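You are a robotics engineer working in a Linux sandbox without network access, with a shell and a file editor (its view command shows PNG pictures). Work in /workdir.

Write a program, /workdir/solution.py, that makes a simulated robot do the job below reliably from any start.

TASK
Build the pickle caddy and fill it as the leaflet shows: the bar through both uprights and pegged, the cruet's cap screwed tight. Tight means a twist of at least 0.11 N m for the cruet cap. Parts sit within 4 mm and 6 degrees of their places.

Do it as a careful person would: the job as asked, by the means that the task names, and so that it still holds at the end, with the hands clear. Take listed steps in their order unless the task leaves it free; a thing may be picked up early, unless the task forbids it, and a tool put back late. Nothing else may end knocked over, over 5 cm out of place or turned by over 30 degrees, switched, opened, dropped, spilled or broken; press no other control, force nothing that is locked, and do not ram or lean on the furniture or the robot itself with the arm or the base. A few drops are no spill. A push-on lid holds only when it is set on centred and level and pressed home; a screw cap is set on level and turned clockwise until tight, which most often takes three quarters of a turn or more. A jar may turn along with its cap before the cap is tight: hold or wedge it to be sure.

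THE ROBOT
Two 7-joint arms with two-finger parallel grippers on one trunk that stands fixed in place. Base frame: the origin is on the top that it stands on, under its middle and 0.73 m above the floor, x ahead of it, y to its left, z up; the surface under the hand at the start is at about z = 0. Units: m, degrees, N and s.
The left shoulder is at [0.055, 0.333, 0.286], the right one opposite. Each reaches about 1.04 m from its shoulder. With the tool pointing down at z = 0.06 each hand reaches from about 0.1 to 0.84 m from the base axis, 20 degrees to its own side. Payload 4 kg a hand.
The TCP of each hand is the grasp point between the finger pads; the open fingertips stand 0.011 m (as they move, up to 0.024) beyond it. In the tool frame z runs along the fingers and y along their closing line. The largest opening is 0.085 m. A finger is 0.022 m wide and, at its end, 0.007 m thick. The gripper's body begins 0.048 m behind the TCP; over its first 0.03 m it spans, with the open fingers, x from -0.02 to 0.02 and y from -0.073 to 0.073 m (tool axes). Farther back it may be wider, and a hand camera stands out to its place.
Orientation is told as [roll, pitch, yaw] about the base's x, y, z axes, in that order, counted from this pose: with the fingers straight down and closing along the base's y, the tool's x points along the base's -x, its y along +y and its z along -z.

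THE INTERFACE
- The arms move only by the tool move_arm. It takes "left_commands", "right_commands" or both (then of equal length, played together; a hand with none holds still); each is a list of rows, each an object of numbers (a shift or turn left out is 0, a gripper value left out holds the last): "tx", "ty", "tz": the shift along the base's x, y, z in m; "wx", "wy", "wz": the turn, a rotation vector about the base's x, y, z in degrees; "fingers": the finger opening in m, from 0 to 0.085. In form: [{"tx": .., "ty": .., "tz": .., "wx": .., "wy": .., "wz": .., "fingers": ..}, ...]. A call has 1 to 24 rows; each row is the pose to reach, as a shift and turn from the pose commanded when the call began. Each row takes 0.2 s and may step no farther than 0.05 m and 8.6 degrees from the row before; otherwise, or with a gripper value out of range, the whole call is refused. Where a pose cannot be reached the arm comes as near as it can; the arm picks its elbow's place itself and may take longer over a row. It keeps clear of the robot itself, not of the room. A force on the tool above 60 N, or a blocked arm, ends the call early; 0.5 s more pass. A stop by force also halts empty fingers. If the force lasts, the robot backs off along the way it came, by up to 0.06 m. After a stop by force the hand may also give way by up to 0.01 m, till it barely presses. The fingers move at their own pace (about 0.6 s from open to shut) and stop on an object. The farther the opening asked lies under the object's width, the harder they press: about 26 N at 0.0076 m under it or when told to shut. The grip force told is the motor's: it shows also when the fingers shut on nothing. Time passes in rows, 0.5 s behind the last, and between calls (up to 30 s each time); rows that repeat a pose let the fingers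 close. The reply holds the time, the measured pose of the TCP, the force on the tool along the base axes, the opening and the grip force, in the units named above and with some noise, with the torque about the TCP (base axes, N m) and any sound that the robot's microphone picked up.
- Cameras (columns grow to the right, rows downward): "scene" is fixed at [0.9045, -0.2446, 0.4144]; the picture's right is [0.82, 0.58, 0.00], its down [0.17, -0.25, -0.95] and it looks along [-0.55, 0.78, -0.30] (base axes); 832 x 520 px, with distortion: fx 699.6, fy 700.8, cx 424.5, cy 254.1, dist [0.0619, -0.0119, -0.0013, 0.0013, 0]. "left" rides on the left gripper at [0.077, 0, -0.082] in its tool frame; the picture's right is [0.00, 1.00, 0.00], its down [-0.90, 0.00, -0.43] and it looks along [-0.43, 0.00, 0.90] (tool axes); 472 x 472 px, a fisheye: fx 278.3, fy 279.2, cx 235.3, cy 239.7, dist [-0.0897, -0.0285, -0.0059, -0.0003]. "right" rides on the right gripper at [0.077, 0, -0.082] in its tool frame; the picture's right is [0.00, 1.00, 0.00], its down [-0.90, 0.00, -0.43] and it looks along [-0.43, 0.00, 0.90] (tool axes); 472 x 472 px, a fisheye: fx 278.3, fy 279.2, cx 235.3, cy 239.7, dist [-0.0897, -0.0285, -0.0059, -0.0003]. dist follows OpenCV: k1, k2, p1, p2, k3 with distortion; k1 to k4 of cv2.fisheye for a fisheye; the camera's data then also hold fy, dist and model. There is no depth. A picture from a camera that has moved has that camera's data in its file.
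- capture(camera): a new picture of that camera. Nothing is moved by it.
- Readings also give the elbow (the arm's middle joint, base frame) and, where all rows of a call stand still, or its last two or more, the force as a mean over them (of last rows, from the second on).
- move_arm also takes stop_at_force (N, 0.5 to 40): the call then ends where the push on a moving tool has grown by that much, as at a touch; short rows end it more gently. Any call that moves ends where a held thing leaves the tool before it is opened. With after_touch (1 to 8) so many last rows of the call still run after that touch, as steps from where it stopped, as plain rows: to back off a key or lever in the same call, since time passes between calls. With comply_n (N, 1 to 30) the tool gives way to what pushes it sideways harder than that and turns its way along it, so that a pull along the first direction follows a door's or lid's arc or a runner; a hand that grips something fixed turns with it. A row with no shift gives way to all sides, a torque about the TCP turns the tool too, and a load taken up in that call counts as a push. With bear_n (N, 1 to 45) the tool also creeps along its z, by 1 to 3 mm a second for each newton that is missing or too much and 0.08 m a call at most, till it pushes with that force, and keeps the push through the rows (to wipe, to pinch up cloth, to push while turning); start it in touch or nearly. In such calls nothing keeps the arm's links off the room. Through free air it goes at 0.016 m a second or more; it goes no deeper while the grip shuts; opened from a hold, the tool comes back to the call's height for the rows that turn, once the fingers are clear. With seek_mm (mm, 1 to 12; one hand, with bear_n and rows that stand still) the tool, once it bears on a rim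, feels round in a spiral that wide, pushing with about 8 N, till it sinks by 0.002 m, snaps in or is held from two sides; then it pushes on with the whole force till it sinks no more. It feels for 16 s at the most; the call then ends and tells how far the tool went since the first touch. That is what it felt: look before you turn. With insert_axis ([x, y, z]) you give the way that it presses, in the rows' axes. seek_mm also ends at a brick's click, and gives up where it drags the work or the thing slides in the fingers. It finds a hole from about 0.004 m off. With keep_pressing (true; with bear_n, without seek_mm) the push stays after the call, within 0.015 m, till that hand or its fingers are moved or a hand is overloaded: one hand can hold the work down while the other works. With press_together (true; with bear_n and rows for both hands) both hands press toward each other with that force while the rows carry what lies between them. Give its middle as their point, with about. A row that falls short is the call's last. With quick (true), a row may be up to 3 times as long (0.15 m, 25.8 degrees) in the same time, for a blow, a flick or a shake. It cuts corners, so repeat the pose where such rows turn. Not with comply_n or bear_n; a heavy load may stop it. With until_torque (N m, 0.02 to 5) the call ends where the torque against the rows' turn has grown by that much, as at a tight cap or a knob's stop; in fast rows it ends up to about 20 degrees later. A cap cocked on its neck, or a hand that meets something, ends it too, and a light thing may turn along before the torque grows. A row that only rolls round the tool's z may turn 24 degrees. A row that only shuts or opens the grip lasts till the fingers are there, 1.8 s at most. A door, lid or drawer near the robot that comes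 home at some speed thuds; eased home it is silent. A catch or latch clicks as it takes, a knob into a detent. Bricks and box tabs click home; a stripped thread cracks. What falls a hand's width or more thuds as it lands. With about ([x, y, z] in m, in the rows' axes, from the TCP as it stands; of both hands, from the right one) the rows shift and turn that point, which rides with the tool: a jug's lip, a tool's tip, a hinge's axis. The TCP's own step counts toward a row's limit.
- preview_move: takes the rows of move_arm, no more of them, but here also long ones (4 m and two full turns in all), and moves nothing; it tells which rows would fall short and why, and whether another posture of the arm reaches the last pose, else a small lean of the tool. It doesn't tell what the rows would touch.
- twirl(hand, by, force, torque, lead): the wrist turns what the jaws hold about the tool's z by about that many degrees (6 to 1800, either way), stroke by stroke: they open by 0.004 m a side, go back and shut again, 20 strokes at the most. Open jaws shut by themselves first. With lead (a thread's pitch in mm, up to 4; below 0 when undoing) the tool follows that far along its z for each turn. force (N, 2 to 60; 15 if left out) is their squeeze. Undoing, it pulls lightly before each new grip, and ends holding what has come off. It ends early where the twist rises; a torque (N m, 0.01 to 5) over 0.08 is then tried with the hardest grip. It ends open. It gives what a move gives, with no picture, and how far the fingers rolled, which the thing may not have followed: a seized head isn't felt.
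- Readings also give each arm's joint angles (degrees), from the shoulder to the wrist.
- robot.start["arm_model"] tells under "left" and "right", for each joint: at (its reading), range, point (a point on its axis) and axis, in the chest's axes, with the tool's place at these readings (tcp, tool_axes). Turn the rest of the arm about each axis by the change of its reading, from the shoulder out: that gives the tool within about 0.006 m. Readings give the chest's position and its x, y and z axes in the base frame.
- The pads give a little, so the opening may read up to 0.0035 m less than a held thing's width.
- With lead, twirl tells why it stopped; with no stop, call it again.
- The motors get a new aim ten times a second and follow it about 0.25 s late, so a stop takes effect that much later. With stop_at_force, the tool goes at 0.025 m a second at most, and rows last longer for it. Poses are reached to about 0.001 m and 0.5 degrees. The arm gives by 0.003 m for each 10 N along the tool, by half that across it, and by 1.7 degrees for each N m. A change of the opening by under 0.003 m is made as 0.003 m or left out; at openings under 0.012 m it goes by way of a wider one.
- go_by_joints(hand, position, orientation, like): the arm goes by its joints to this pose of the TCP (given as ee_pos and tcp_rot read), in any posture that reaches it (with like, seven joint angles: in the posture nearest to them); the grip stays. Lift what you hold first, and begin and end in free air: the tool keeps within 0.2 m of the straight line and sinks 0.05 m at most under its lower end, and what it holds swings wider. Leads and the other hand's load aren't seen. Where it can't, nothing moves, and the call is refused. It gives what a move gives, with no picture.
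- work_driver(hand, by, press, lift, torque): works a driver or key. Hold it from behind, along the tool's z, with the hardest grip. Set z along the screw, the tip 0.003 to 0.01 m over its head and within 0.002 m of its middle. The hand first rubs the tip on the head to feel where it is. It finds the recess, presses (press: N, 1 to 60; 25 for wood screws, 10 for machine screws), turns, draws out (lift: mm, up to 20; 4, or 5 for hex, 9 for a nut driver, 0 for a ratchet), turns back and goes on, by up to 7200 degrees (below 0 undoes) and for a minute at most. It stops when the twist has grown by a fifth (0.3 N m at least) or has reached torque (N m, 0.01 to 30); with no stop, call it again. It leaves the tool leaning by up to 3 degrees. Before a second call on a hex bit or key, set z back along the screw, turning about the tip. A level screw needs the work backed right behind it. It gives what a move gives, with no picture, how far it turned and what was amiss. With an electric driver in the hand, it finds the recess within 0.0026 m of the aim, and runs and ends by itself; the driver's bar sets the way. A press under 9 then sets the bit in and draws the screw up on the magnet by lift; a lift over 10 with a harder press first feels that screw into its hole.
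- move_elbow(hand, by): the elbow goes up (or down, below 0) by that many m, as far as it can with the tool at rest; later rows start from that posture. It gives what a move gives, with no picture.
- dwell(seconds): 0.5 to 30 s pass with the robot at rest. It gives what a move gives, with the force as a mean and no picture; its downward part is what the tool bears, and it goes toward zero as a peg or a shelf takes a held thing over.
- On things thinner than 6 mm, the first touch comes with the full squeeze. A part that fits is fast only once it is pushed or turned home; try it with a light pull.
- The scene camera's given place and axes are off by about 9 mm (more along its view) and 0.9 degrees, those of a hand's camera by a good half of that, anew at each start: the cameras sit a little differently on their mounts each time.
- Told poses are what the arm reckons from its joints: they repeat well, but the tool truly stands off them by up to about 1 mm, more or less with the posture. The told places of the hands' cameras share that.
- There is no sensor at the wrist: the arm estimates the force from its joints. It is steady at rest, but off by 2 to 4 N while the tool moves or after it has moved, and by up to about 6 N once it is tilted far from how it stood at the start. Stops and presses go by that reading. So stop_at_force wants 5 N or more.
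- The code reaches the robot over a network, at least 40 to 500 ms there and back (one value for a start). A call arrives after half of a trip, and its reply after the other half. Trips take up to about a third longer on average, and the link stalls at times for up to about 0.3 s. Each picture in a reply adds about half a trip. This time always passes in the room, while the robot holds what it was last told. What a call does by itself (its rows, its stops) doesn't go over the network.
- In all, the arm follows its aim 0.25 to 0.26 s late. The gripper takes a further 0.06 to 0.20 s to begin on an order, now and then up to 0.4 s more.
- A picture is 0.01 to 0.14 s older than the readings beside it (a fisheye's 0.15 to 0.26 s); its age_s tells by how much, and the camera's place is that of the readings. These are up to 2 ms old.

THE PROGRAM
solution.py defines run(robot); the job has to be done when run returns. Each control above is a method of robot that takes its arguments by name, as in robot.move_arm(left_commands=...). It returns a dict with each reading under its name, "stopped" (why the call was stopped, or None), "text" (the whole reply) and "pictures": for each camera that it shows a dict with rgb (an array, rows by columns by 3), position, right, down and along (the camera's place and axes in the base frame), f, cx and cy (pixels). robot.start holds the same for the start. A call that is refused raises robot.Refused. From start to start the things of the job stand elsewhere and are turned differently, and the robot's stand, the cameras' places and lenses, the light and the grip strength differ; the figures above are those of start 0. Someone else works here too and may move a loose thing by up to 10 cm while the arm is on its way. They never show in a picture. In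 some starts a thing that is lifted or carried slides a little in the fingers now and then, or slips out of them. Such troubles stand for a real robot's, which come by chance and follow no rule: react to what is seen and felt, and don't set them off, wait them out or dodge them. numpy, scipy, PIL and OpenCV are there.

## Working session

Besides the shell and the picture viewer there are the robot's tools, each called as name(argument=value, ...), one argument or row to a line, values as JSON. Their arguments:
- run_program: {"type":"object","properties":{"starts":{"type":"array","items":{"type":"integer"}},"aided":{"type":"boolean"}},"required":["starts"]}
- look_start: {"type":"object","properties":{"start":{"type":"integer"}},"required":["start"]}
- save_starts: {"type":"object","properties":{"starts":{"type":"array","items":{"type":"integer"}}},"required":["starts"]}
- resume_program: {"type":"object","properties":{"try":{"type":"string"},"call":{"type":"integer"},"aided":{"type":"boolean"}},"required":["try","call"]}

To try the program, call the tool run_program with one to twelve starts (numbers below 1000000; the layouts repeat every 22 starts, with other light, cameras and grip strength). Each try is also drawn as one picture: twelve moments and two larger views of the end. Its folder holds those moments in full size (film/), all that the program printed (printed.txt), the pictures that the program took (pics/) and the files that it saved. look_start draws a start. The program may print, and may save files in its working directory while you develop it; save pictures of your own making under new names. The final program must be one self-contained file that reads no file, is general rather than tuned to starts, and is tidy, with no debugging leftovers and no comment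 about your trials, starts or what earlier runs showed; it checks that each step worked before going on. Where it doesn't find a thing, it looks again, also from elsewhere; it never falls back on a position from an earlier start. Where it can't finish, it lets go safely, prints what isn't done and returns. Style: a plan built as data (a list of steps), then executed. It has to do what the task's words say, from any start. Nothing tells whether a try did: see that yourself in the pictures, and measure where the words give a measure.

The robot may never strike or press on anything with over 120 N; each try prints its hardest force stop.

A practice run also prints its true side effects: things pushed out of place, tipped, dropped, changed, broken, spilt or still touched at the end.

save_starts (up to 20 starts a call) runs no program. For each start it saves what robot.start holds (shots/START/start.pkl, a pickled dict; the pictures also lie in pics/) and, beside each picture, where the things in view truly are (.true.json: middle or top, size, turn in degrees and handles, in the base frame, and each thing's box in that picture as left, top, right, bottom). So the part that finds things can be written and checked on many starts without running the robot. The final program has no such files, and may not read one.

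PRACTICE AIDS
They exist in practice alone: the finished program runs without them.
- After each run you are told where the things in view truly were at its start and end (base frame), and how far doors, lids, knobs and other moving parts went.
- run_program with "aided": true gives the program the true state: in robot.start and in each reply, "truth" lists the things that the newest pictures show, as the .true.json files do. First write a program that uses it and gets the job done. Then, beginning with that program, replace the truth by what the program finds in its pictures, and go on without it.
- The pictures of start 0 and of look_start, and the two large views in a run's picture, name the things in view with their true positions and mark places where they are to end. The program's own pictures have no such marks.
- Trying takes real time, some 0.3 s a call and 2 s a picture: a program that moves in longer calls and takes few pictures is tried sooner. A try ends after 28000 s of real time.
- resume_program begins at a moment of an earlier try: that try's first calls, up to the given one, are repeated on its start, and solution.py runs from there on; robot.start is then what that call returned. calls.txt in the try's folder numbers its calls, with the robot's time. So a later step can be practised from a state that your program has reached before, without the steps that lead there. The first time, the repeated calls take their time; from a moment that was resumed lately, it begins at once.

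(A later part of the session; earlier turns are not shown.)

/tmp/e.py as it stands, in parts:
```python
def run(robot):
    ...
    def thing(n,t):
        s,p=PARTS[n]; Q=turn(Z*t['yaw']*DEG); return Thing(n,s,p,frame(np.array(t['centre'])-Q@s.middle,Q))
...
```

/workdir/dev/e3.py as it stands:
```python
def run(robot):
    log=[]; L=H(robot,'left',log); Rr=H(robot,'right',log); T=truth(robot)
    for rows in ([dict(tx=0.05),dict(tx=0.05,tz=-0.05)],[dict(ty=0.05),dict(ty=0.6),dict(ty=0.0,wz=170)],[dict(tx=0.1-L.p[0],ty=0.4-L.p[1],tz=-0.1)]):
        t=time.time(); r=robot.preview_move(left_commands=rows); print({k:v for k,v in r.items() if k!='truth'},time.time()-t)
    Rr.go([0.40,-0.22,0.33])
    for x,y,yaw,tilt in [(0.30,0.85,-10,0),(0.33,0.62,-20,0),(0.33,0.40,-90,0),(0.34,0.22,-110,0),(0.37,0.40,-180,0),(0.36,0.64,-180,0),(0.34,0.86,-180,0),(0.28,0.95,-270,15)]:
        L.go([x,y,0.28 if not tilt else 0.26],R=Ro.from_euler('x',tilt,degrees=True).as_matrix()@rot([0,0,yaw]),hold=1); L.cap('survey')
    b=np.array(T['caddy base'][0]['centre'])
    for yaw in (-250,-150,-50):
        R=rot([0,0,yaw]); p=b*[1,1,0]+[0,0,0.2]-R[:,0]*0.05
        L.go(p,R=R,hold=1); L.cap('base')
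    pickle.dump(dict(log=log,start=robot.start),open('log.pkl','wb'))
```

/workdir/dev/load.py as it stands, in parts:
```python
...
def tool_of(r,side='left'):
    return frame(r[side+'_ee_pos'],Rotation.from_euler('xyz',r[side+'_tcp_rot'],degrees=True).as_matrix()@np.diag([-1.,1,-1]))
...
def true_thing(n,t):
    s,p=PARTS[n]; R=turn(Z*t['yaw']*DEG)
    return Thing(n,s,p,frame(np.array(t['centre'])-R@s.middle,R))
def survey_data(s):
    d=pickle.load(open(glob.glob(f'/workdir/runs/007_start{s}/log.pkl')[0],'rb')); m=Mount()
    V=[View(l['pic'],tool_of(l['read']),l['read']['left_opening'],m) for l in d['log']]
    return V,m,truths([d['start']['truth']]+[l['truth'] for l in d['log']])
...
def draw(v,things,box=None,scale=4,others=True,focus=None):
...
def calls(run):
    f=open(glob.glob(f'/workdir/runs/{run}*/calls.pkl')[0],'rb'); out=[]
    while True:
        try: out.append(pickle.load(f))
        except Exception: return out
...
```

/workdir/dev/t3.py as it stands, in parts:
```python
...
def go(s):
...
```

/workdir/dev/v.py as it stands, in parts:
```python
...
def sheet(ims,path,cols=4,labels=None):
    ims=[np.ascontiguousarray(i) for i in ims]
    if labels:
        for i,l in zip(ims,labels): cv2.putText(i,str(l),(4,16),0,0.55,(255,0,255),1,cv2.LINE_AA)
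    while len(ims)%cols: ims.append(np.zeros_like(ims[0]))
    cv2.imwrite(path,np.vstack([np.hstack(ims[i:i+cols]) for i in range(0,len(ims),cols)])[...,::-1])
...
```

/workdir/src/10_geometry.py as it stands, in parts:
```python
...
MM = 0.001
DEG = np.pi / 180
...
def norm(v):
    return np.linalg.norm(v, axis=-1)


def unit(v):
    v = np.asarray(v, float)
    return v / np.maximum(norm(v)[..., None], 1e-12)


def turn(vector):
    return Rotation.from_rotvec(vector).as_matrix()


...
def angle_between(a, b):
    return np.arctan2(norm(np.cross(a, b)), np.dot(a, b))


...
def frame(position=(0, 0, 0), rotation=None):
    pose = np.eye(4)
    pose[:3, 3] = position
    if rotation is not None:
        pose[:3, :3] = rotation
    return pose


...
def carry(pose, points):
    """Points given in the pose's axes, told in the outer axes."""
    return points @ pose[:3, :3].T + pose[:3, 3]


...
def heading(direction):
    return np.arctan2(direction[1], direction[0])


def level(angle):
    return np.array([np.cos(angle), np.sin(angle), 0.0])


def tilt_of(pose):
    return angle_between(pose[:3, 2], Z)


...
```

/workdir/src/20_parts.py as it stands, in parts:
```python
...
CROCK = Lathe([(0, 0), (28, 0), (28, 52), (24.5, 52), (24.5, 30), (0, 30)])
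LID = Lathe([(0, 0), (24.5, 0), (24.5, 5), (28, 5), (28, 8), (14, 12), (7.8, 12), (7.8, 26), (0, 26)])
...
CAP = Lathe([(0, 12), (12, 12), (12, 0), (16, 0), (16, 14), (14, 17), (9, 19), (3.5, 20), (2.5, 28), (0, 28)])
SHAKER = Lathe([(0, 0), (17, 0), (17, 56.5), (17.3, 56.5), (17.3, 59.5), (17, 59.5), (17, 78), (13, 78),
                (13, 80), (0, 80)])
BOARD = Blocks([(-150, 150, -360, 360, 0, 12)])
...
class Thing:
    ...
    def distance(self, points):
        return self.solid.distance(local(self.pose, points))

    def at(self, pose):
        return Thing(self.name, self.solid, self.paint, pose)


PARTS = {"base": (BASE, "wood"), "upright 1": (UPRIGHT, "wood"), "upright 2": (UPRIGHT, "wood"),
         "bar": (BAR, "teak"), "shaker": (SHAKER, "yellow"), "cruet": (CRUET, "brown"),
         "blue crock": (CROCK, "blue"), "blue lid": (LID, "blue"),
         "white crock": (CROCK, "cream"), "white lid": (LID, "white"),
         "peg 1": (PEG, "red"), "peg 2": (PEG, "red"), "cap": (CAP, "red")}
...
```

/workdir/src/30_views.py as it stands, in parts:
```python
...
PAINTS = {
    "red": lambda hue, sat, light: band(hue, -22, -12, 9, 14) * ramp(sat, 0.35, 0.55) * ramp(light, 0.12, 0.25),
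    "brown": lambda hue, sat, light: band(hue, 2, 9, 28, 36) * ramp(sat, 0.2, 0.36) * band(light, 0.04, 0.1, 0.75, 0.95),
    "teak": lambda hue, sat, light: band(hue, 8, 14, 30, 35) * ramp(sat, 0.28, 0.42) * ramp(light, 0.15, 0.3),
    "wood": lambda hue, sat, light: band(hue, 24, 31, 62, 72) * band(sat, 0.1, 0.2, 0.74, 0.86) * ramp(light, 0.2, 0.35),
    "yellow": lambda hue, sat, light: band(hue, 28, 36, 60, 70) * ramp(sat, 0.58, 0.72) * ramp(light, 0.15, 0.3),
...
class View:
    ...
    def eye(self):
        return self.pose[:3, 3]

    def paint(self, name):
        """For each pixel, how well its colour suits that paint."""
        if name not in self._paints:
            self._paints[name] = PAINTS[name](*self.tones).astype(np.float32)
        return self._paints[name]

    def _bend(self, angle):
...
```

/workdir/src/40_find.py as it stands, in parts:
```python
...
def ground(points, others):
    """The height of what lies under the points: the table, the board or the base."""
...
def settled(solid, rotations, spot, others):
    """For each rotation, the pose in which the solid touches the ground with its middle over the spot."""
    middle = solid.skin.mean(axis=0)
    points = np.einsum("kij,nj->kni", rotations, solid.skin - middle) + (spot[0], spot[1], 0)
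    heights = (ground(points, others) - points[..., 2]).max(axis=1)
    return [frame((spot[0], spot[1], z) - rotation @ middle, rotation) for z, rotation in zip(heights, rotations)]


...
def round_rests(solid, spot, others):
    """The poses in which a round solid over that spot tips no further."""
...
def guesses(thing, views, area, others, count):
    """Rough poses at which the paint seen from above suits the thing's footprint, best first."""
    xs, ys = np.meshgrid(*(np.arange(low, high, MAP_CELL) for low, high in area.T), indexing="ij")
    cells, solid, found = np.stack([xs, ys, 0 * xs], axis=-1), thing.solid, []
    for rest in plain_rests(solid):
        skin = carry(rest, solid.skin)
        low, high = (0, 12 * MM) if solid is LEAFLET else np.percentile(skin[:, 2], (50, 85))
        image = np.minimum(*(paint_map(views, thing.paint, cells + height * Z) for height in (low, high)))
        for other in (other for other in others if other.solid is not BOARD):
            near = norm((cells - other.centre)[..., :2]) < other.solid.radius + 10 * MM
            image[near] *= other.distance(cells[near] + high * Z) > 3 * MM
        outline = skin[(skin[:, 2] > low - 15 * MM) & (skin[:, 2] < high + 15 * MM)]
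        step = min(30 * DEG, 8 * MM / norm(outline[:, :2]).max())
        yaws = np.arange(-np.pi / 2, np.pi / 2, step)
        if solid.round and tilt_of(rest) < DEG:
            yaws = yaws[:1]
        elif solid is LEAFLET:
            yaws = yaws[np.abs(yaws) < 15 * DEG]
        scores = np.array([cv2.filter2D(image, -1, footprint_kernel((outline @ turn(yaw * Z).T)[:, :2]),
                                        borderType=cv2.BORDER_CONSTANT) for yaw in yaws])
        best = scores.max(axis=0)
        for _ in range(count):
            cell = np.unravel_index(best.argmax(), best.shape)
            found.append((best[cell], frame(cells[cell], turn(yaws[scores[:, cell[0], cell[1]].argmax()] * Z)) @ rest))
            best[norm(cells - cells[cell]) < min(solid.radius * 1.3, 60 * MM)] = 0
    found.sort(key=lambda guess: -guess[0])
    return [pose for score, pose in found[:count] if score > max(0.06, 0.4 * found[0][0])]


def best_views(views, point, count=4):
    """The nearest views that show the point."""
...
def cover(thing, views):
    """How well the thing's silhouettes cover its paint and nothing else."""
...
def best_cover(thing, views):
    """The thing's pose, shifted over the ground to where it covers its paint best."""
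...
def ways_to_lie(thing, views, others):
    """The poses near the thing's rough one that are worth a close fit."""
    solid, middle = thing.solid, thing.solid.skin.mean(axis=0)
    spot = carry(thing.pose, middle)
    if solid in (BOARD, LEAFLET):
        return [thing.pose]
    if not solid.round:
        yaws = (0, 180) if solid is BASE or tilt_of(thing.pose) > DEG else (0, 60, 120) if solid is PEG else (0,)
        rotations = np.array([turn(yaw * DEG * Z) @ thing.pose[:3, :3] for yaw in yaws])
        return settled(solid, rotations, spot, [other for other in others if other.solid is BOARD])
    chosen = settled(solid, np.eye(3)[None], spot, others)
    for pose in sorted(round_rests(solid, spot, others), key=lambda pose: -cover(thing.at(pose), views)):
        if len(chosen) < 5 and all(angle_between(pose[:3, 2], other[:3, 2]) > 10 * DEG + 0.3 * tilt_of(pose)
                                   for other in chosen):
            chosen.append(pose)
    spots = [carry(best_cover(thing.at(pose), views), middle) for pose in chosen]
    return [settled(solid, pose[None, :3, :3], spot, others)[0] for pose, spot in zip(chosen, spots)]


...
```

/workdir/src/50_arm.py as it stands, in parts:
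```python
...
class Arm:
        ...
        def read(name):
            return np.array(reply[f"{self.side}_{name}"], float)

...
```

```bash
cd /workdir && cat > /tmp/a.py <<'E'
exec(open('/workdir/dev/load.py').read())
ims=[];L=[]
for s,n in [(3,'cruet'),(3,'blue crock'),(3,'cap'),(7,'white crock'),(1,'white lid'),(1,'cruet')]:
    V,m,T=survey_data(s); m.offset=pickle.load(open(f'/tmp/w{s}.pkl','rb'))[1]
    t=true_thing(n,T[n])
    for k,v in enumerate((best_views(V,t.centre)*4)[:3]):
        ims.append(draw(v,[t] if T[n]['tilt']==0 else [],100,3,focus=t.centre)); L.append(f'{s} {n}')
        keep=v.rgb; v.rgb=cv2.cvtColor((v.paint(t.paint)*255).astype(np.uint8),cv2.COLOR_GRAY2RGB)
        if k<2: ims.append(draw(v,[],100,3,focus=t.centre)); L.append('')
        v.rgb=keep
sheet(ims,'/tmp/s.png',5,L)
E
python3 /tmp/a.py 2>&1 | tail -3
```

```text
(no output)
```

View /tmp/s.png

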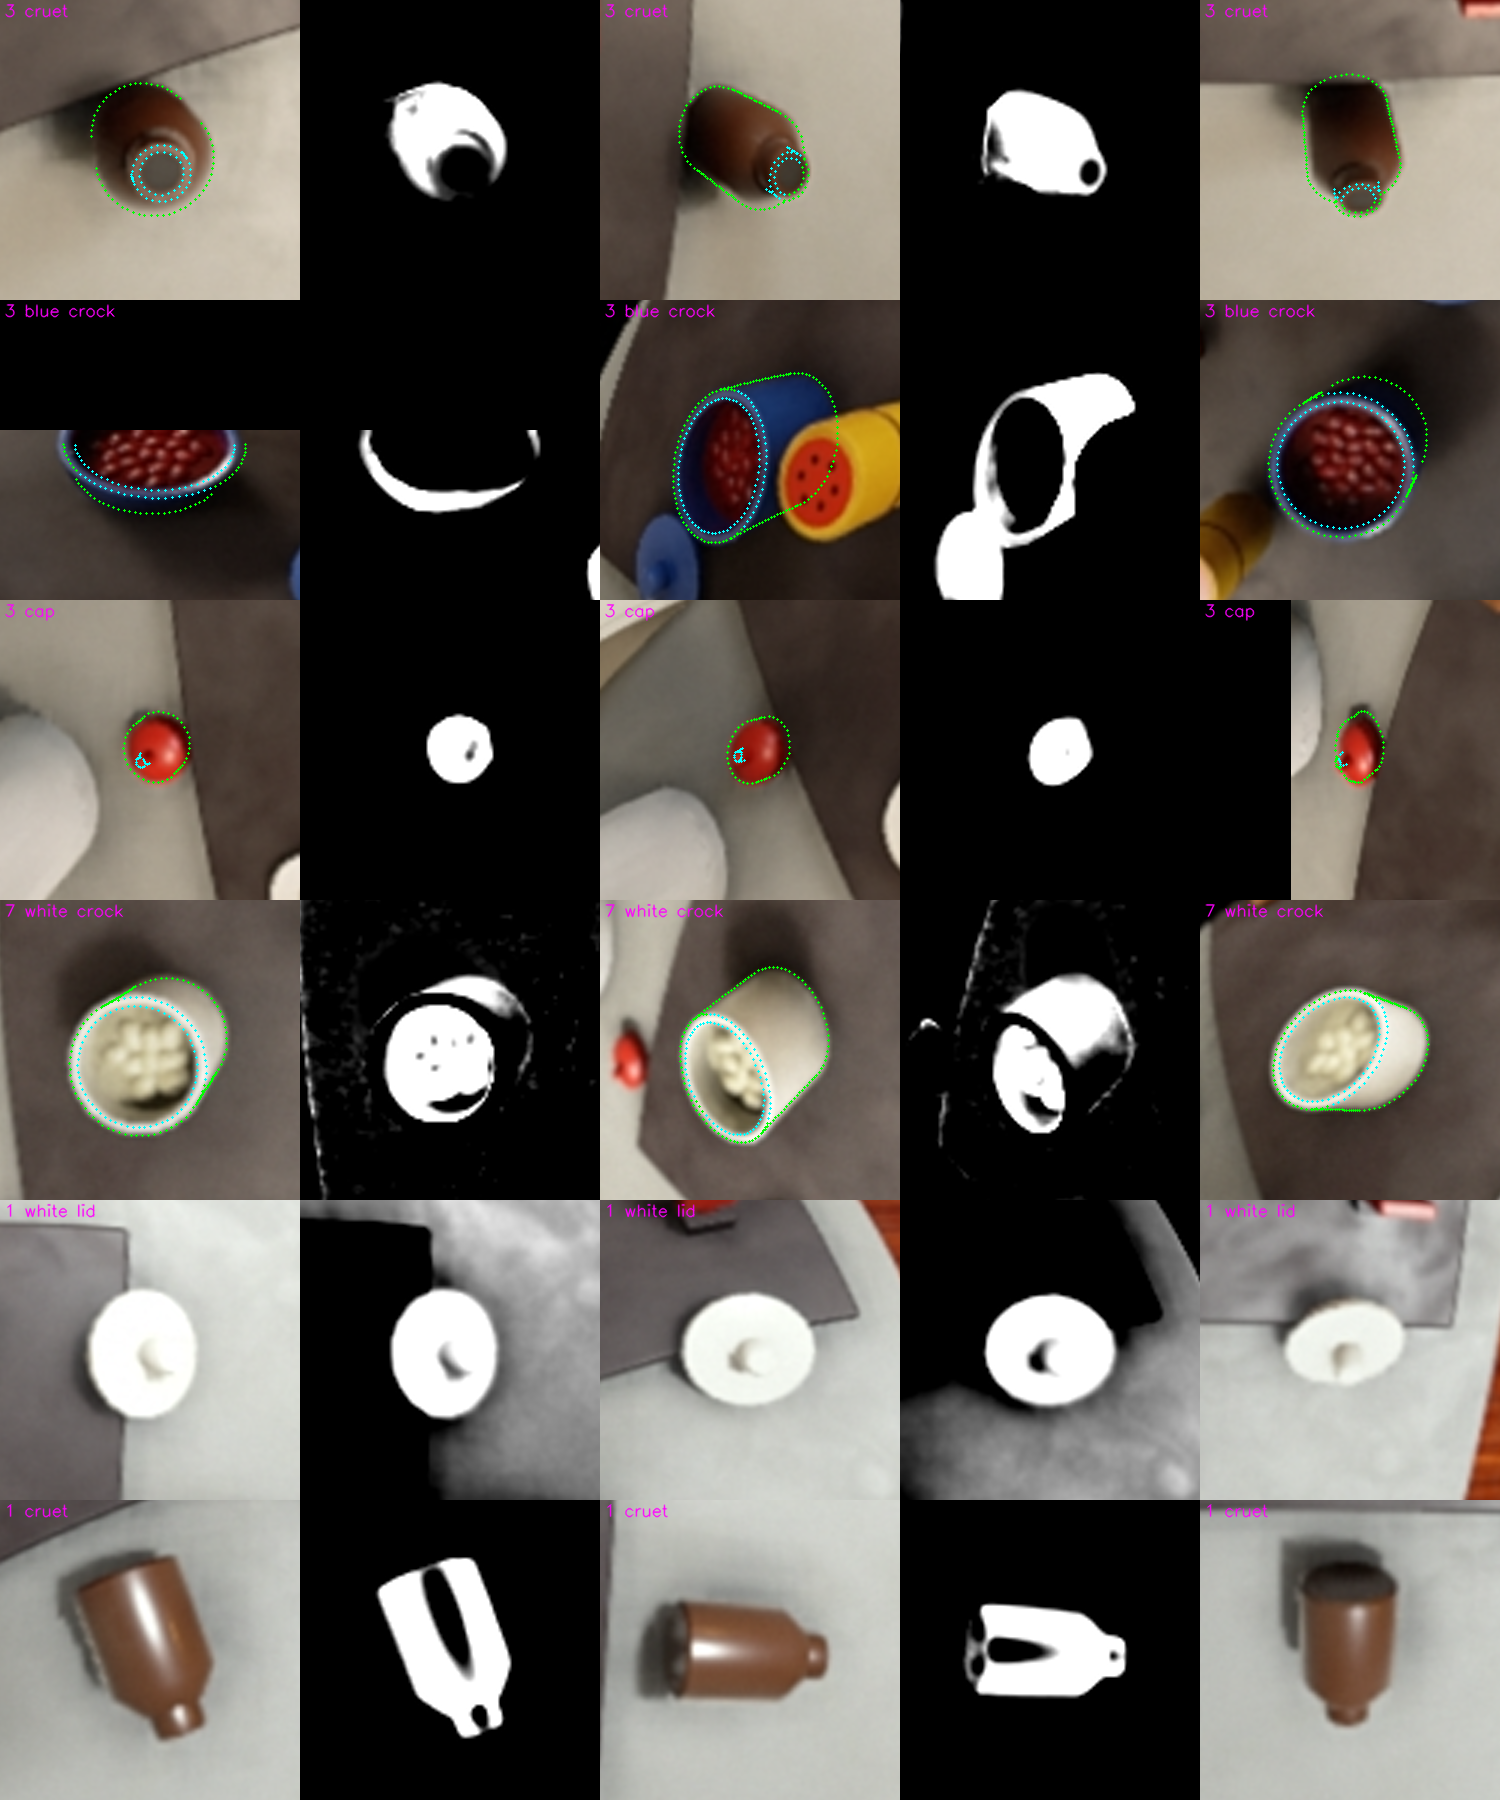

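```bash
cd /workdir && python3 - <<'E'
import re
p='/workdir/src/40_find.py'; s=open(p).read()
s=s.replace('''        for other in (other for other in others if other.solid is not BOARD):
            near = norm((cells - other.centre)[..., :2]) < other.solid.radius + 10 * MM
            image[near] *= other.distance(cells[near] + high * Z) > 3 * MM
''','')
s=s.replace('''borderType=cv2.BORDER_CONSTANT) for yaw in yaws])
        best = scores.max(axis=0)
''','''borderType=cv2.BORDER_REPLICATE) for yaw in yaws])
        best = scores.max(axis=0)
        for other in (other for other in others if other.solid is not BOARD):
            near = norm((cells - other.centre)[..., :2]) < other.solid.radius + 30 * MM
            best[near] *= other.distance(cells[near] + low * Z) > 0.7 * solid.high[:2].min()
''')
s=s.replace('''    chosen = settled(solid, np.eye(3)[None], spot, others)
    for pose in sorted(round_rests(solid, spot, others), key=lambda pose: -cover(thing.at(pose), views)):
''','''    chosen = [best_cover(thing.at(frame((spot[0], spot[1], ground(spot[None], others)[0]))), views)]
    poses = [pose for pose in round_rests(solid, spot, others) if solid in (LID, CAP) or tilt_of(pose) < 110 * DEG]
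    for pose in sorted(poses, key=lambda pose: -cover(thing.at(pose), views)):
''')
s=s.replace('''    spots = [carry(best_cover(thing.at(pose), views), middle) for pose in chosen]
    return [settled(solid, pose[None, :3, :3], spot, others)[0] for pose, spot in zip(chosen, spots)]
''','''    return chosen[:1] + [best_cover(thing.at(pose), views) for pose in chosen[1:]]
''')
open(p,'w').write(s)
p='/workdir/src/30_views.py'; s=open(p).read()
s=s.replace('''    def paint(self, name):
        """For each pixel, how well its colour suits that paint."""
        if name not in self._paints:
            self._paints[name] = PAINTS[name](*self.tones).astype(np.float32)
        return self._paints[name]
''','''    def paint(self, names):
        """For each pixel, how well its colour suits one of those paints."""
        if names not in self._paints:
            suits = np.max([PAINTS[name](*self.tones) for name in names.split()], axis=0)
            self._paints[names] = suits.astype(np.float32)
        return self._paints[names]
''')
open(p,'w').write(s)
p='/workdir/src/20_parts.py'; s=open(p).read()
s=s.replace('(CROCK, "blue")','(CROCK, "blue red")').replace('(CROCK, "cream")','(CROCK, "cream white")').replace('(SHAKER, "yellow")','(SHAKER, "yellow red")')
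open(p,'w').write(s)
E
OMP_NUM_THREADS=1 python3 dev/t3.py 1 2 3 4 6 7; cat > /tmp/p.py <<'E'
import cProfile,pstats,sys
sys.argv=['x']; __name__='x'
exec(open('/workdir/dev/t3.py').read())
cProfile.run('go(9)','/tmp/prof'); pstats.Stats('/tmp/prof').sort_stats('cumtime').print_stats(22)
E
OMP_NUM_THREADS=1 python3 /tmp/p.py | tail -26 | cut -c1-130
```

```text
1 (34s) board 39; base 95; leaflet 52 !![-4, 3, -1] t0/0 y0; up1 71; up2 59; bar 85; shaker 67 !![1, 2, -3] t-1/90 y0; cruet 46; Blid 66; Bcrock 63; Wcrock 61; Wlid 67; peg1 55; peg2 55 !![2, -2, 0] t0/0 y4; cap 70
2 (37s) board 52; base 84; leaflet 55; up1 65; up2 51; bar 74; shaker 57; cruet 58; Blid 55; Bcrock 34 !![3, -3, 0] t0/0 y0; Wcrock 82; Wlid 64; peg1 59; peg2 52; cap 71
3 (36s) board 50; base 96; leaflet 57; up1 68; up2 56; bar 85; shaker 79; cruet 32 !![2, 8, 0] t1/0 y0; Blid 70; Bcrock 54; Wcrock 67; Wlid 71; peg1 67; peg2 61; cap 67
4 (38s) board 47; base 89; leaflet 46; up1 75; up2 61; bar 87; shaker 65; cruet 51; Blid 69; Bcrock 60; Wcrock 82; Wlid 66; peg1 60; peg2 52; cap 54 !![5, -2, -6] t-28/29 y0
6 (36s) board 41; base 91; leaflet 39 !![-4, 2, -1] t0/0 y0; up1 67; up2 65; bar 86; shaker 58; cruet 47; Blid 59; Bcrock 55; Wcrock 60; Wlid 60; peg1 52; peg2 34 !![-3, -5, 0] t0/0 y14; cap 50 !![3, 3, -6] t-28/29 y0
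7 (32s) board 39; base 90; leaflet 60; up1 66; up2 59; bar 87; shaker 71; cruet 45 !![3, 4, 0] t1/0 y0; Blid 76; Bcrock 28 !![-8, -3, 6] t78/17 y0; Wcrock 73; Wlid 75; peg1 69; peg2 56; cap 64

   ncalls  tottime  percall  cumtime  percall filename:lineno(function)
        1    0.000    0.000   35.293   35.293 {built-in method builtins.exec}
        1    0.012    0.012   35.293   35.293 <string>:1(<module>)
        1    0.003    0.003   35.281   35.281 <string>:3(go)
       15    0.003    0.000   33.904    2.260 <string>:739(search)
       36    0.009    0.000   19.471    0.541 <string>:724(match)
      113    0.110    0.001   15.500    0.137 <string>:542(fit)
       15    0.396    0.026   14.866    0.991 <string>:644(guesses)
     1740    0.016    0.000    9.135    0.005 <string>:547(<genexpr>)
     1393    0.305    0.000    9.119    0.007 <string>:468(__init__)
       66    0.035    0.001    8.860    0.134 <string>:651(<genexpr>)
       44    0.764    0.017    8.825    0.201 <string>:623(paint_map)
   232571    5.754    0.000    5.754    0.000 {method 'reduce' of 'numpy.ufunc' objects}
    23279    1.361    0.000    4.733    0.000 <string>:121(cuts)
       36    0.005    0.000    4.489    0.125 <string>:705(ways_to_lie)
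    15845    0.048    0.000    4.173    0.000 <string>:427(pixels)
    30173    2.868    0.000    4.159    0.000 <string>:421(lens_pixels)
      484    4.098    0.008    4.098    0.008 {filter2D}
    80664    0.202    0.000    4.005    0.000 <string>:25(norm)
     4097    0.320    0.000    3.962    0.001 <string>:447(hidden)
     2227    1.025    0.000    2.685    0.001 <string>:488(search)
     2293    1.031    0.000    2.671    0.001 <string>:443(shows)
```

```bash
cd /workdir && python3 - <<'E'
p='/workdir/src/10_geometry.py'; s=open(p).read()
s=s.replace("return np.linalg.norm(v, axis=-1)",'return np.sqrt(np.einsum("...i,...i", v, v))')
open(p,'w').write(s)
E
cat > /tmp/a.py <<'E'
exec(open('/workdir/dev/load.py').read())
st=pickle.load(open('/workdir/shots/0/start.pkl','rb'))
am=st['arm_model']['left']; print({k:v for k,v in am.items() if k!='joints'} if isinstance(am,dict) else '')
for j in am['joints']: print(j)
print([k for k in st])
S=np.array([0.055,0.333,0.286])
def post(T):
    w=T[:3,3]-0.309*T[:3,2]; d=w-S; L=norm(d); out=level(heading(d)); side=np.cross(Z,out)
    a=np.arccos(np.clip((L*L+.314**2-.421**2)/(2*L*.314),-1,1)); f=turn(a*side)@unit(d)
    q6=angle_between(f,T[:3,2]); n=unit(np.cross(f,T[:3,2])); 
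    sg=np.sign(n@side); n*=sg
    q5=np.arctan2(np.cross(side,n)@f,side@n); q7=np.arctan2(n@T[:3,0],n@T[:3,1])
    return L,q5/DEG,sg*q6/DEG,q7/DEG
import random
R=[r for run in ['006','008','009','010','011','012'] if glob.glob(f'runs/{run}*/calls.pkl') for n,k,r in calls(run) if isinstance(r,dict) and 'left_ee_pos' in r]
R+=[l['read'] for l in pickle.load(open('runs/007_start12/log.pkl','rb'))['log']]
seen=set()
for r in R:
    key=tuple(np.round(np.array(r['left_joint angles'])/40))
    if key in seen: continue
    seen.add(key); print(np.round(r['left_ee_pos'],2),np.round(r['left_tcp_rot']),np.round(r['left_joint angles']),np.round(post(tool_of(r)),2))
E
python3 /tmp/a.py | cut -c1-200
```

```text
{'at': [-57.7, 24.13, 21.18, 80.34, -8.7, 77.16, -100.84], 'range': [[-175.0, 175.0], [-126.0, 126.0], [-175.0, 175.0], [2.0, 145.0], [-175.0, 175.0], [-117.0, 117.0], [-175.0, 175.0]], 'point': [[0.0Traceback (most recent call last):
  File "/tmp/a.py", line 4, in <module>
    for j in am['joints']: print(j)
             ~~^^^^^^^^^^
KeyError: 'joints'
```

```bash
cd /workdir && sed -i "s/^am=.*/am=st['arm_model']['left']; print(np.round(am['point'],3).tolist(),am['tcp'])/; /am\['joints'\]/d" /tmp/a.py && python3 /tmp/a.py | cut -c1-330
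```

```text
[[0.06, 0.33, -0.128], [0.056, 0.333, 0.0], [0.096, 0.409, 0.192], [0.148, 0.48, 0.383], [0.193, 0.678, 0.336], [0.212, 0.78, 0.312], [0.212, 0.78, 0.145]] [0.2123, 0.7797, 0.0027]
['stopped', 'text', 't', 'left_ee_pos', 'left_tcp_rot', 'left_wrist_force', 'left_torque', 'left_opening', 'left_grip_force', 'left_joint angles', 'left_elbow', 'right_ee_pos', 'right_tcp_rot', 'right_wrist_force', 'right_torque', 'right_opening', 'right_grip_force', 'right_joint angles', 'right_elbow', 'chest position', 'chest 
[0.21 0.78 0.3 ] [-0.  0.  0.] [ -62.   23.   16.   79.   -6.   79. -102.] [5.700e-01 6.000e-02 7.856e+01 7.141e+01]
[0.35 0.5  0.3 ] [  0.   0. -80.] [-36.   5.  -6. 103.   0.  72. -70.] [ 4.7000e-01 -4.0000e-02  7.2120e+01  1.0948e+02]
[0.35 0.45 0.28] [  -0.   -0. -160.] [-34.   4. -13. 108.   1.  69.   1.] [   0.44    0.33   68.33 -178.71]
[0.35 0.8  0.28] [   0.    0. -160.] [-60.  35.  -3.  63.   2.  82.  37.] [   0.63   -0.35   82.17 -142.11]
[0.43 0.67 0.22] [  0.  -0. 110.] [-59.  33. -27.  82.  15.  68. 100.] [  0.56   0.14  67.09 -68.43]
[0.4  0.59 0.22] [   0.    0. -150.] [-40.  21.  -4.  97.   1.  62.   6.] [ 5.0000e-01 -1.3000e-01  6.1880e+01 -1.7293e+02]
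[0.48 0.58 0.22] [  0.  -0. -50.] [-20.  28.  18.  86.  -9.  67. -91.] [ 0.55 -0.11 66.13 80.13]
[0.35 0.39 0.27] [  -0.   -0. -160.] [-17.   2.  -5. 111.   0.  67.  -8.] [4.3000e-01 4.0000e-02 6.6500e+01 1.7167e+02]
[0.35 0.4  0.14] [  -0.   -0. -160.] [-18.  15.  -7. 127.   3.  39. -11.] [  0.35   0.25  38.54 171.49]
[0.35 0.39 0.07] [  -0.   -0. -160.] [-16.  26.  -5. 132.   6.  23. -13.] [  0.32   0.39  23.25 171.01]
[0.42 0.66 0.3 ] [  -0.   -0. -100.] [-34.  25.  13.  76.  -6.  80. -32.] [ 5.8000e-01 -4.0000e-02  7.9530e+01  1.4235e+02]
[0.42 0.66 0.1 ] [  -0.    0. -100.] [-36.  37.  10.  96.  -8.  47. -30.] [  0.5    0.45  46.49 141.93]
[0.24 0.44 0.11] [   0.    0. -160.] [-31.   9.   3. 144.  -1.  27.  14.] [   0.25    0.     26.92 -168.43]
[0.24 0.45 0.09] [   0.   -0. -160.] [-68.  21. -44. 145.  36.  24. -27.] [ 2.400e-01  1.200e-01  1.919e+01 -1.685e+02]
[0.24 0.45 0.07] [   0.   -1. -160.] [-85.  54. -86. 145.  70.  59. -73.] [   0.24   -0.63   15.66 -167.62]
[0.24 0.44 0.3 ] [   0.    0. -160.] [-108.   43. -127.  118.   33.   92.  -48.] [   0.39   -0.2    73.63 -167.93]
[0.45 0.25 0.33] [  -0.    0. -180.] [-38.  34. -84.  87.  34.  89. -46.] [  0.54   0.2   79.51 168.06]
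[0.45 0.13 0.27] [   0.    0. -180.] [-15.  38. -74.  88.  37.  82. -61.] [ 5.300e-01 -9.000e-02  7.131e+01  1.528e+02]
[0.45 0.13 0.3 ] [   0.   -0. -180.] [-15.  37. -75.  84.  35.  86. -59.] [ 5.5000e-01 -5.0000e-02  7.6260e+01  1.5273e+02]
[0.42 0.66 0.3 ] [ -0.   0. -60.] [-72.  34. -53.  75.  26.  84. -98.] [  0.58   0.12  79.3  102.25]
[0.41 0.66 0.19] [  0.  -0. -60.] [ -73.   39.  -51.   88.   32.   68. -103.] [  0.53  -0.5   61.01 102.99]
[0.41 0.66 0.12] [  -0.   -0. -140.] [-76.  51. -60.  93.  48.  65. -36.] [   0.51    0.29   50.39 -177.8 ]
[0.42 0.66 0.1 ] [ -0.   0. 180.] [-78.  56. -66.  94.  55.  67.  -1.] [   0.5     0.31   47.47 -137.63]
[0.41 0.66 0.1 ] [ -0.  -1. -60.] [ -67.   44.  -38.   95.   31.   53. -103.] [  0.5   -1.04  47.04 103.13]
[0.42 0.66 0.1 ] [   0.    0. -100.] [-70.  46. -46.  94.  38.  56. -69.] [ 5.0000e-01 -5.0000e-02  4.7310e+01  1.4197e+02]
[0.42 0.66 0.1 ] [   0.    0. -125.] [-72.  48. -50.  94.  42.  59. -47.] [5.0000e-01 3.0000e-02 4.8090e+01 1.6736e+02]
[0.42 0.66 0.3 ] [   0.    0. -125.] [-75.  36. -59.  75.  30.  85. -36.] [5.8000e-01 2.0000e-02 7.8650e+01 1.6736e+02]
[0.26 0.46 0.1 ] [   0.  -20. -147.] [-32.  26.   1. 123.  -0.  51.   1.] [  0.36  -0.29  50.92 179.58]
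[0.24 0.45 0.14] [   0.  -20. -147.] [-32.  19.   2. 126.  -0.  55.   1.] [  0.35  -0.33  55.1  179.44]
[0.36 0.39 0.14] [   0.  -20. -147.] [-19.  28.  -2. 110.  -5.  61. -13.] [  0.43  -6.67  61.69 167.23]
[0.36 0.39 0.11] [ -0.  -0. -70.] [  4.  20.  20. 128. -13.  34. -84.] [ 0.34 -0.57 33.12 81.4 ]
[0.36 0.39 0.04] [   0.    0. -160.] [-14.  31.  -3. 132.   6.  17. -15.] [3.2000e-01 1.2000e-01 1.6940e+01 1.7015e+02]
[0.45 0.25 0.33] [ -0.  -0. 180.] [ -4.  14. -20.  88.   5.  80. -16.] [5.4000e-01 6.0000e-02 7.9710e+01 1.6813e+02]
[0.45 0.13 0.27] [  0.   0. 180.] [ 11.  21. -22.  89.   8.  71. -35.] [ 5.300e-01 -1.400e-01  7.083e+01  1.531e+02]
[0.45 0.13 0.3 ] [  0.   0. 180.] [ 11.  20. -22.  85.   8.  76. -34.] [  0.55  -0.18  75.93 153.  ]
[0.42 0.66 0.3 ] [ -0.  -0. -60.] [-34.  25.  15.  76.  -6.  80. -72.] [ 5.9000e-01 -3.0000e-02  7.9750e+01  1.0222e+02]
[0.42 0.66 0.14] [ -0.  -0. -60.] [-35.  34.  12.  93.  -8.  54. -70.] [ 5.2000e-01 -9.0000e-02  5.3860e+01  1.0225e+02]
[0.42 0.66 0.11] [  -0.    0. -147.] [-50.  37. -10.  94.   8.  49.   3.] [ 5.1000e-01  1.3000e-01  4.8830e+01 -1.7098e+02]
[0.42 0.66 0.11] [  0.   0. -60.] [-30.  37.  21.  96. -16.  50. -63.] [  0.5    0.13  48.39 101.92]
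[0.42 0.66 0.2 ] [  0.   0. -60.] [-26.  30.  27.  89. -15.  64. -64.] [ 5.3000e-01 -5.0000e-02  6.2550e+01  1.0224e+02]
[0.42 0.66 0.1 ] [  0.   0. -60.] [-26.  39.  26.  95. -21.  51. -60.] [5.1000e-01 1.0000e-01 4.8240e+01 1.0181e+02]
[0.42 0.66 0.1 ] [  0.   0. -84.] [-30.  38.  20.  96. -16.  49. -39.] [  0.5    0.15  47.2  125.89]
[0.3  0.85 0.28] [ -0.  -0. -10.] [-50.  40.  35.  58. -22.  88. -91.] [ 0.65 -0.12 84.77 74.79]
[0.33 0.62 0.28] [  0.  -0. -20.] [ -20.   15.   35.   97.   -9.   71. -103.] [ 0.5  -0.15 70.15 66.17]
[0.33 0.4  0.28] [  0.   0. -90.] [  0.  -2.  14. 114.   1.  68. -76.] [ 4.1000e-01 -8.0000e-02  6.7600e+01  1.0389e+02]
[0.36 0.64 0.28] [  0.  -0. 180.] [-34.  19.  18.  90.  -6.  73.  52.] [ 5.3000e-01 -7.0000e-02  7.2490e+01 -1.3465e+02]
[0.34 0.86 0.28] [  0.  -0. 180.] [-55.  43.  18.  49. -12.  90.  69.] [ 6.7000e-01 -1.0000e-02  8.9110e+01 -1.1838e+02]
[0.28 0.95 0.26] [  0. -15.  90.] [-67.  40.   2.  58.   4.  68. 158.] [  0.64   6.17  67.73 -24.22]
[0.43 0.75 0.2 ] [ -0.   0. 110.] [-47.  39.   2.  70.  -2.  71. 120.] [ 6.100e-01 -5.000e-02  7.081e+01 -6.217e+01]
[0.41 0.68 0.2 ] [   0.    0. -150.] [-28.  32.  28.  87. -16.  65.  29.] [ 5.400e-01 -1.100e-01  6.349e+01 -1.655e+02]
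[0.48 0.67 0.2 ] [  0.   0. -50.] [-12.  43.  51.  77. -33.  75. -67.] [ 0.59  0.22 68.24 87.65]
```

```bash
cd /workdir && sed -n 1,200p dev/e8.py | cut -c1-220; sed -n 1,60p dev/e5.py | cut -c1-200 | head -50; grep -n "survey\|park\|right" dev/e3.py | head
```

```text
    def rep(tag):
        look(); a,b=tr('cruet cap')['yaw'],tr('soy cruet')['yaw']; say('     ====',tag,a,b,'rel',(a-b)%360,tr('caddy base')['centre'],tr('caddy base')['tilt'],tr('soy cruet')['tilt'],'z',A.pose[2,3],'op',A.opening)
    A.set_opening(0.042); look()
    for tilt,N in ((0,16),(0,19),(2,16),(3.5,16),(5,16),(5,8),(0,16)):
        c=tr('cruet cap')['centre']; up(0.112); A.move(frame((c[0],c[1],0.107),tool_axes(-60*DEG))); A.move(frame((c[0],c[1],0.107),tool_axes(-60*DEG))); A.set_opening(0.02)
        A.move(turned(A.pose,turn(unit((1,1,0))*tilt*DEG),np.array([c[0],c[1],0.03])))
        A.play([shifted(A.pose,-Z*N*0.0003)]); say('     ==== F',A.force,A.torque)
        T=[];F=[]
        for k in range(6):
            z=A.pose[:3,2]; A.play([frame(A.pose[:3,3],turn(z*a*DEG)@A.pose[:3,:3]) for a in (5,10)],bear_n=N); T.append(A.torque[2]); F.append(A.force)
        say('     ====',T,np.mean(T),np.mean(F,0),A.torque); rep((tilt,N))
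        A.play([shifted(A.pose,Z*N*0.0003)]); A.set_opening(0.042)
    up(0.2); look()
    go((0.36,0.45,0.28),-160); look()
    cap=thing('cap',tr('cruet cap')); c=cap.centre
    Q=tool_axes(-147*DEG,np.cross(Z,level(33*DEG))*20*DEG)
    say('wrist',norm(c-0.309*Q[:,2]-(0.06,0.33,0.286)))
    g=frame(c+Z*0.000-Q[:,2]*0.011,Q)
    A.move(shifted(g,-Q[:,2]*0.07),opening=0.05); look(); A.move(g); A.set_opening(0.024); look()
    A.move(shifted(g,Z*0.1)); look()
    p=frame((0.36,0.39,g[2,3]),Q); A.move(shifted(p,Z*0.1)); A.move(shifted(p,Z*0.01)); A.move(p,step=0.004); A.set_opening(0.05)
    cap.pose=A.pose@inverse(g)@cap.pose
    up(0.12); c=cap.centre; go((c[0],c[1],0.11),-160); v1=look(); go((c[0],c[1],0.11),-70); v2=look(); go((c[0],c[1],0.07),-160); look()
    go((c[0],c[1],0.036),-160); look(); A.set_opening(0.024); look()
    up(0.3); look()
    go((0.45,0.25,0.33),-180); go((0.45,0.13,0.27),-180); look('right'); up(0.30); look('right'); up(0.36); look('right'); go((0.45,0.3,0.33),-180)
    t=tr('soy cruet')['centre']; go((t[0],t[1],0.3),-60); up(0.14); look(); up(0.125); look()
2:    log=[]; L=H(robot,'left',log); Rr=H(robot,'right',log); T=truth(robot)
7:        L.go([x,y,0.28 if not tilt else 0.26],R=Ro.from_euler('x',tilt,degrees=True).as_matrix()@rot([0,0,yaw]),hold=1); L.cap('survey')
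```

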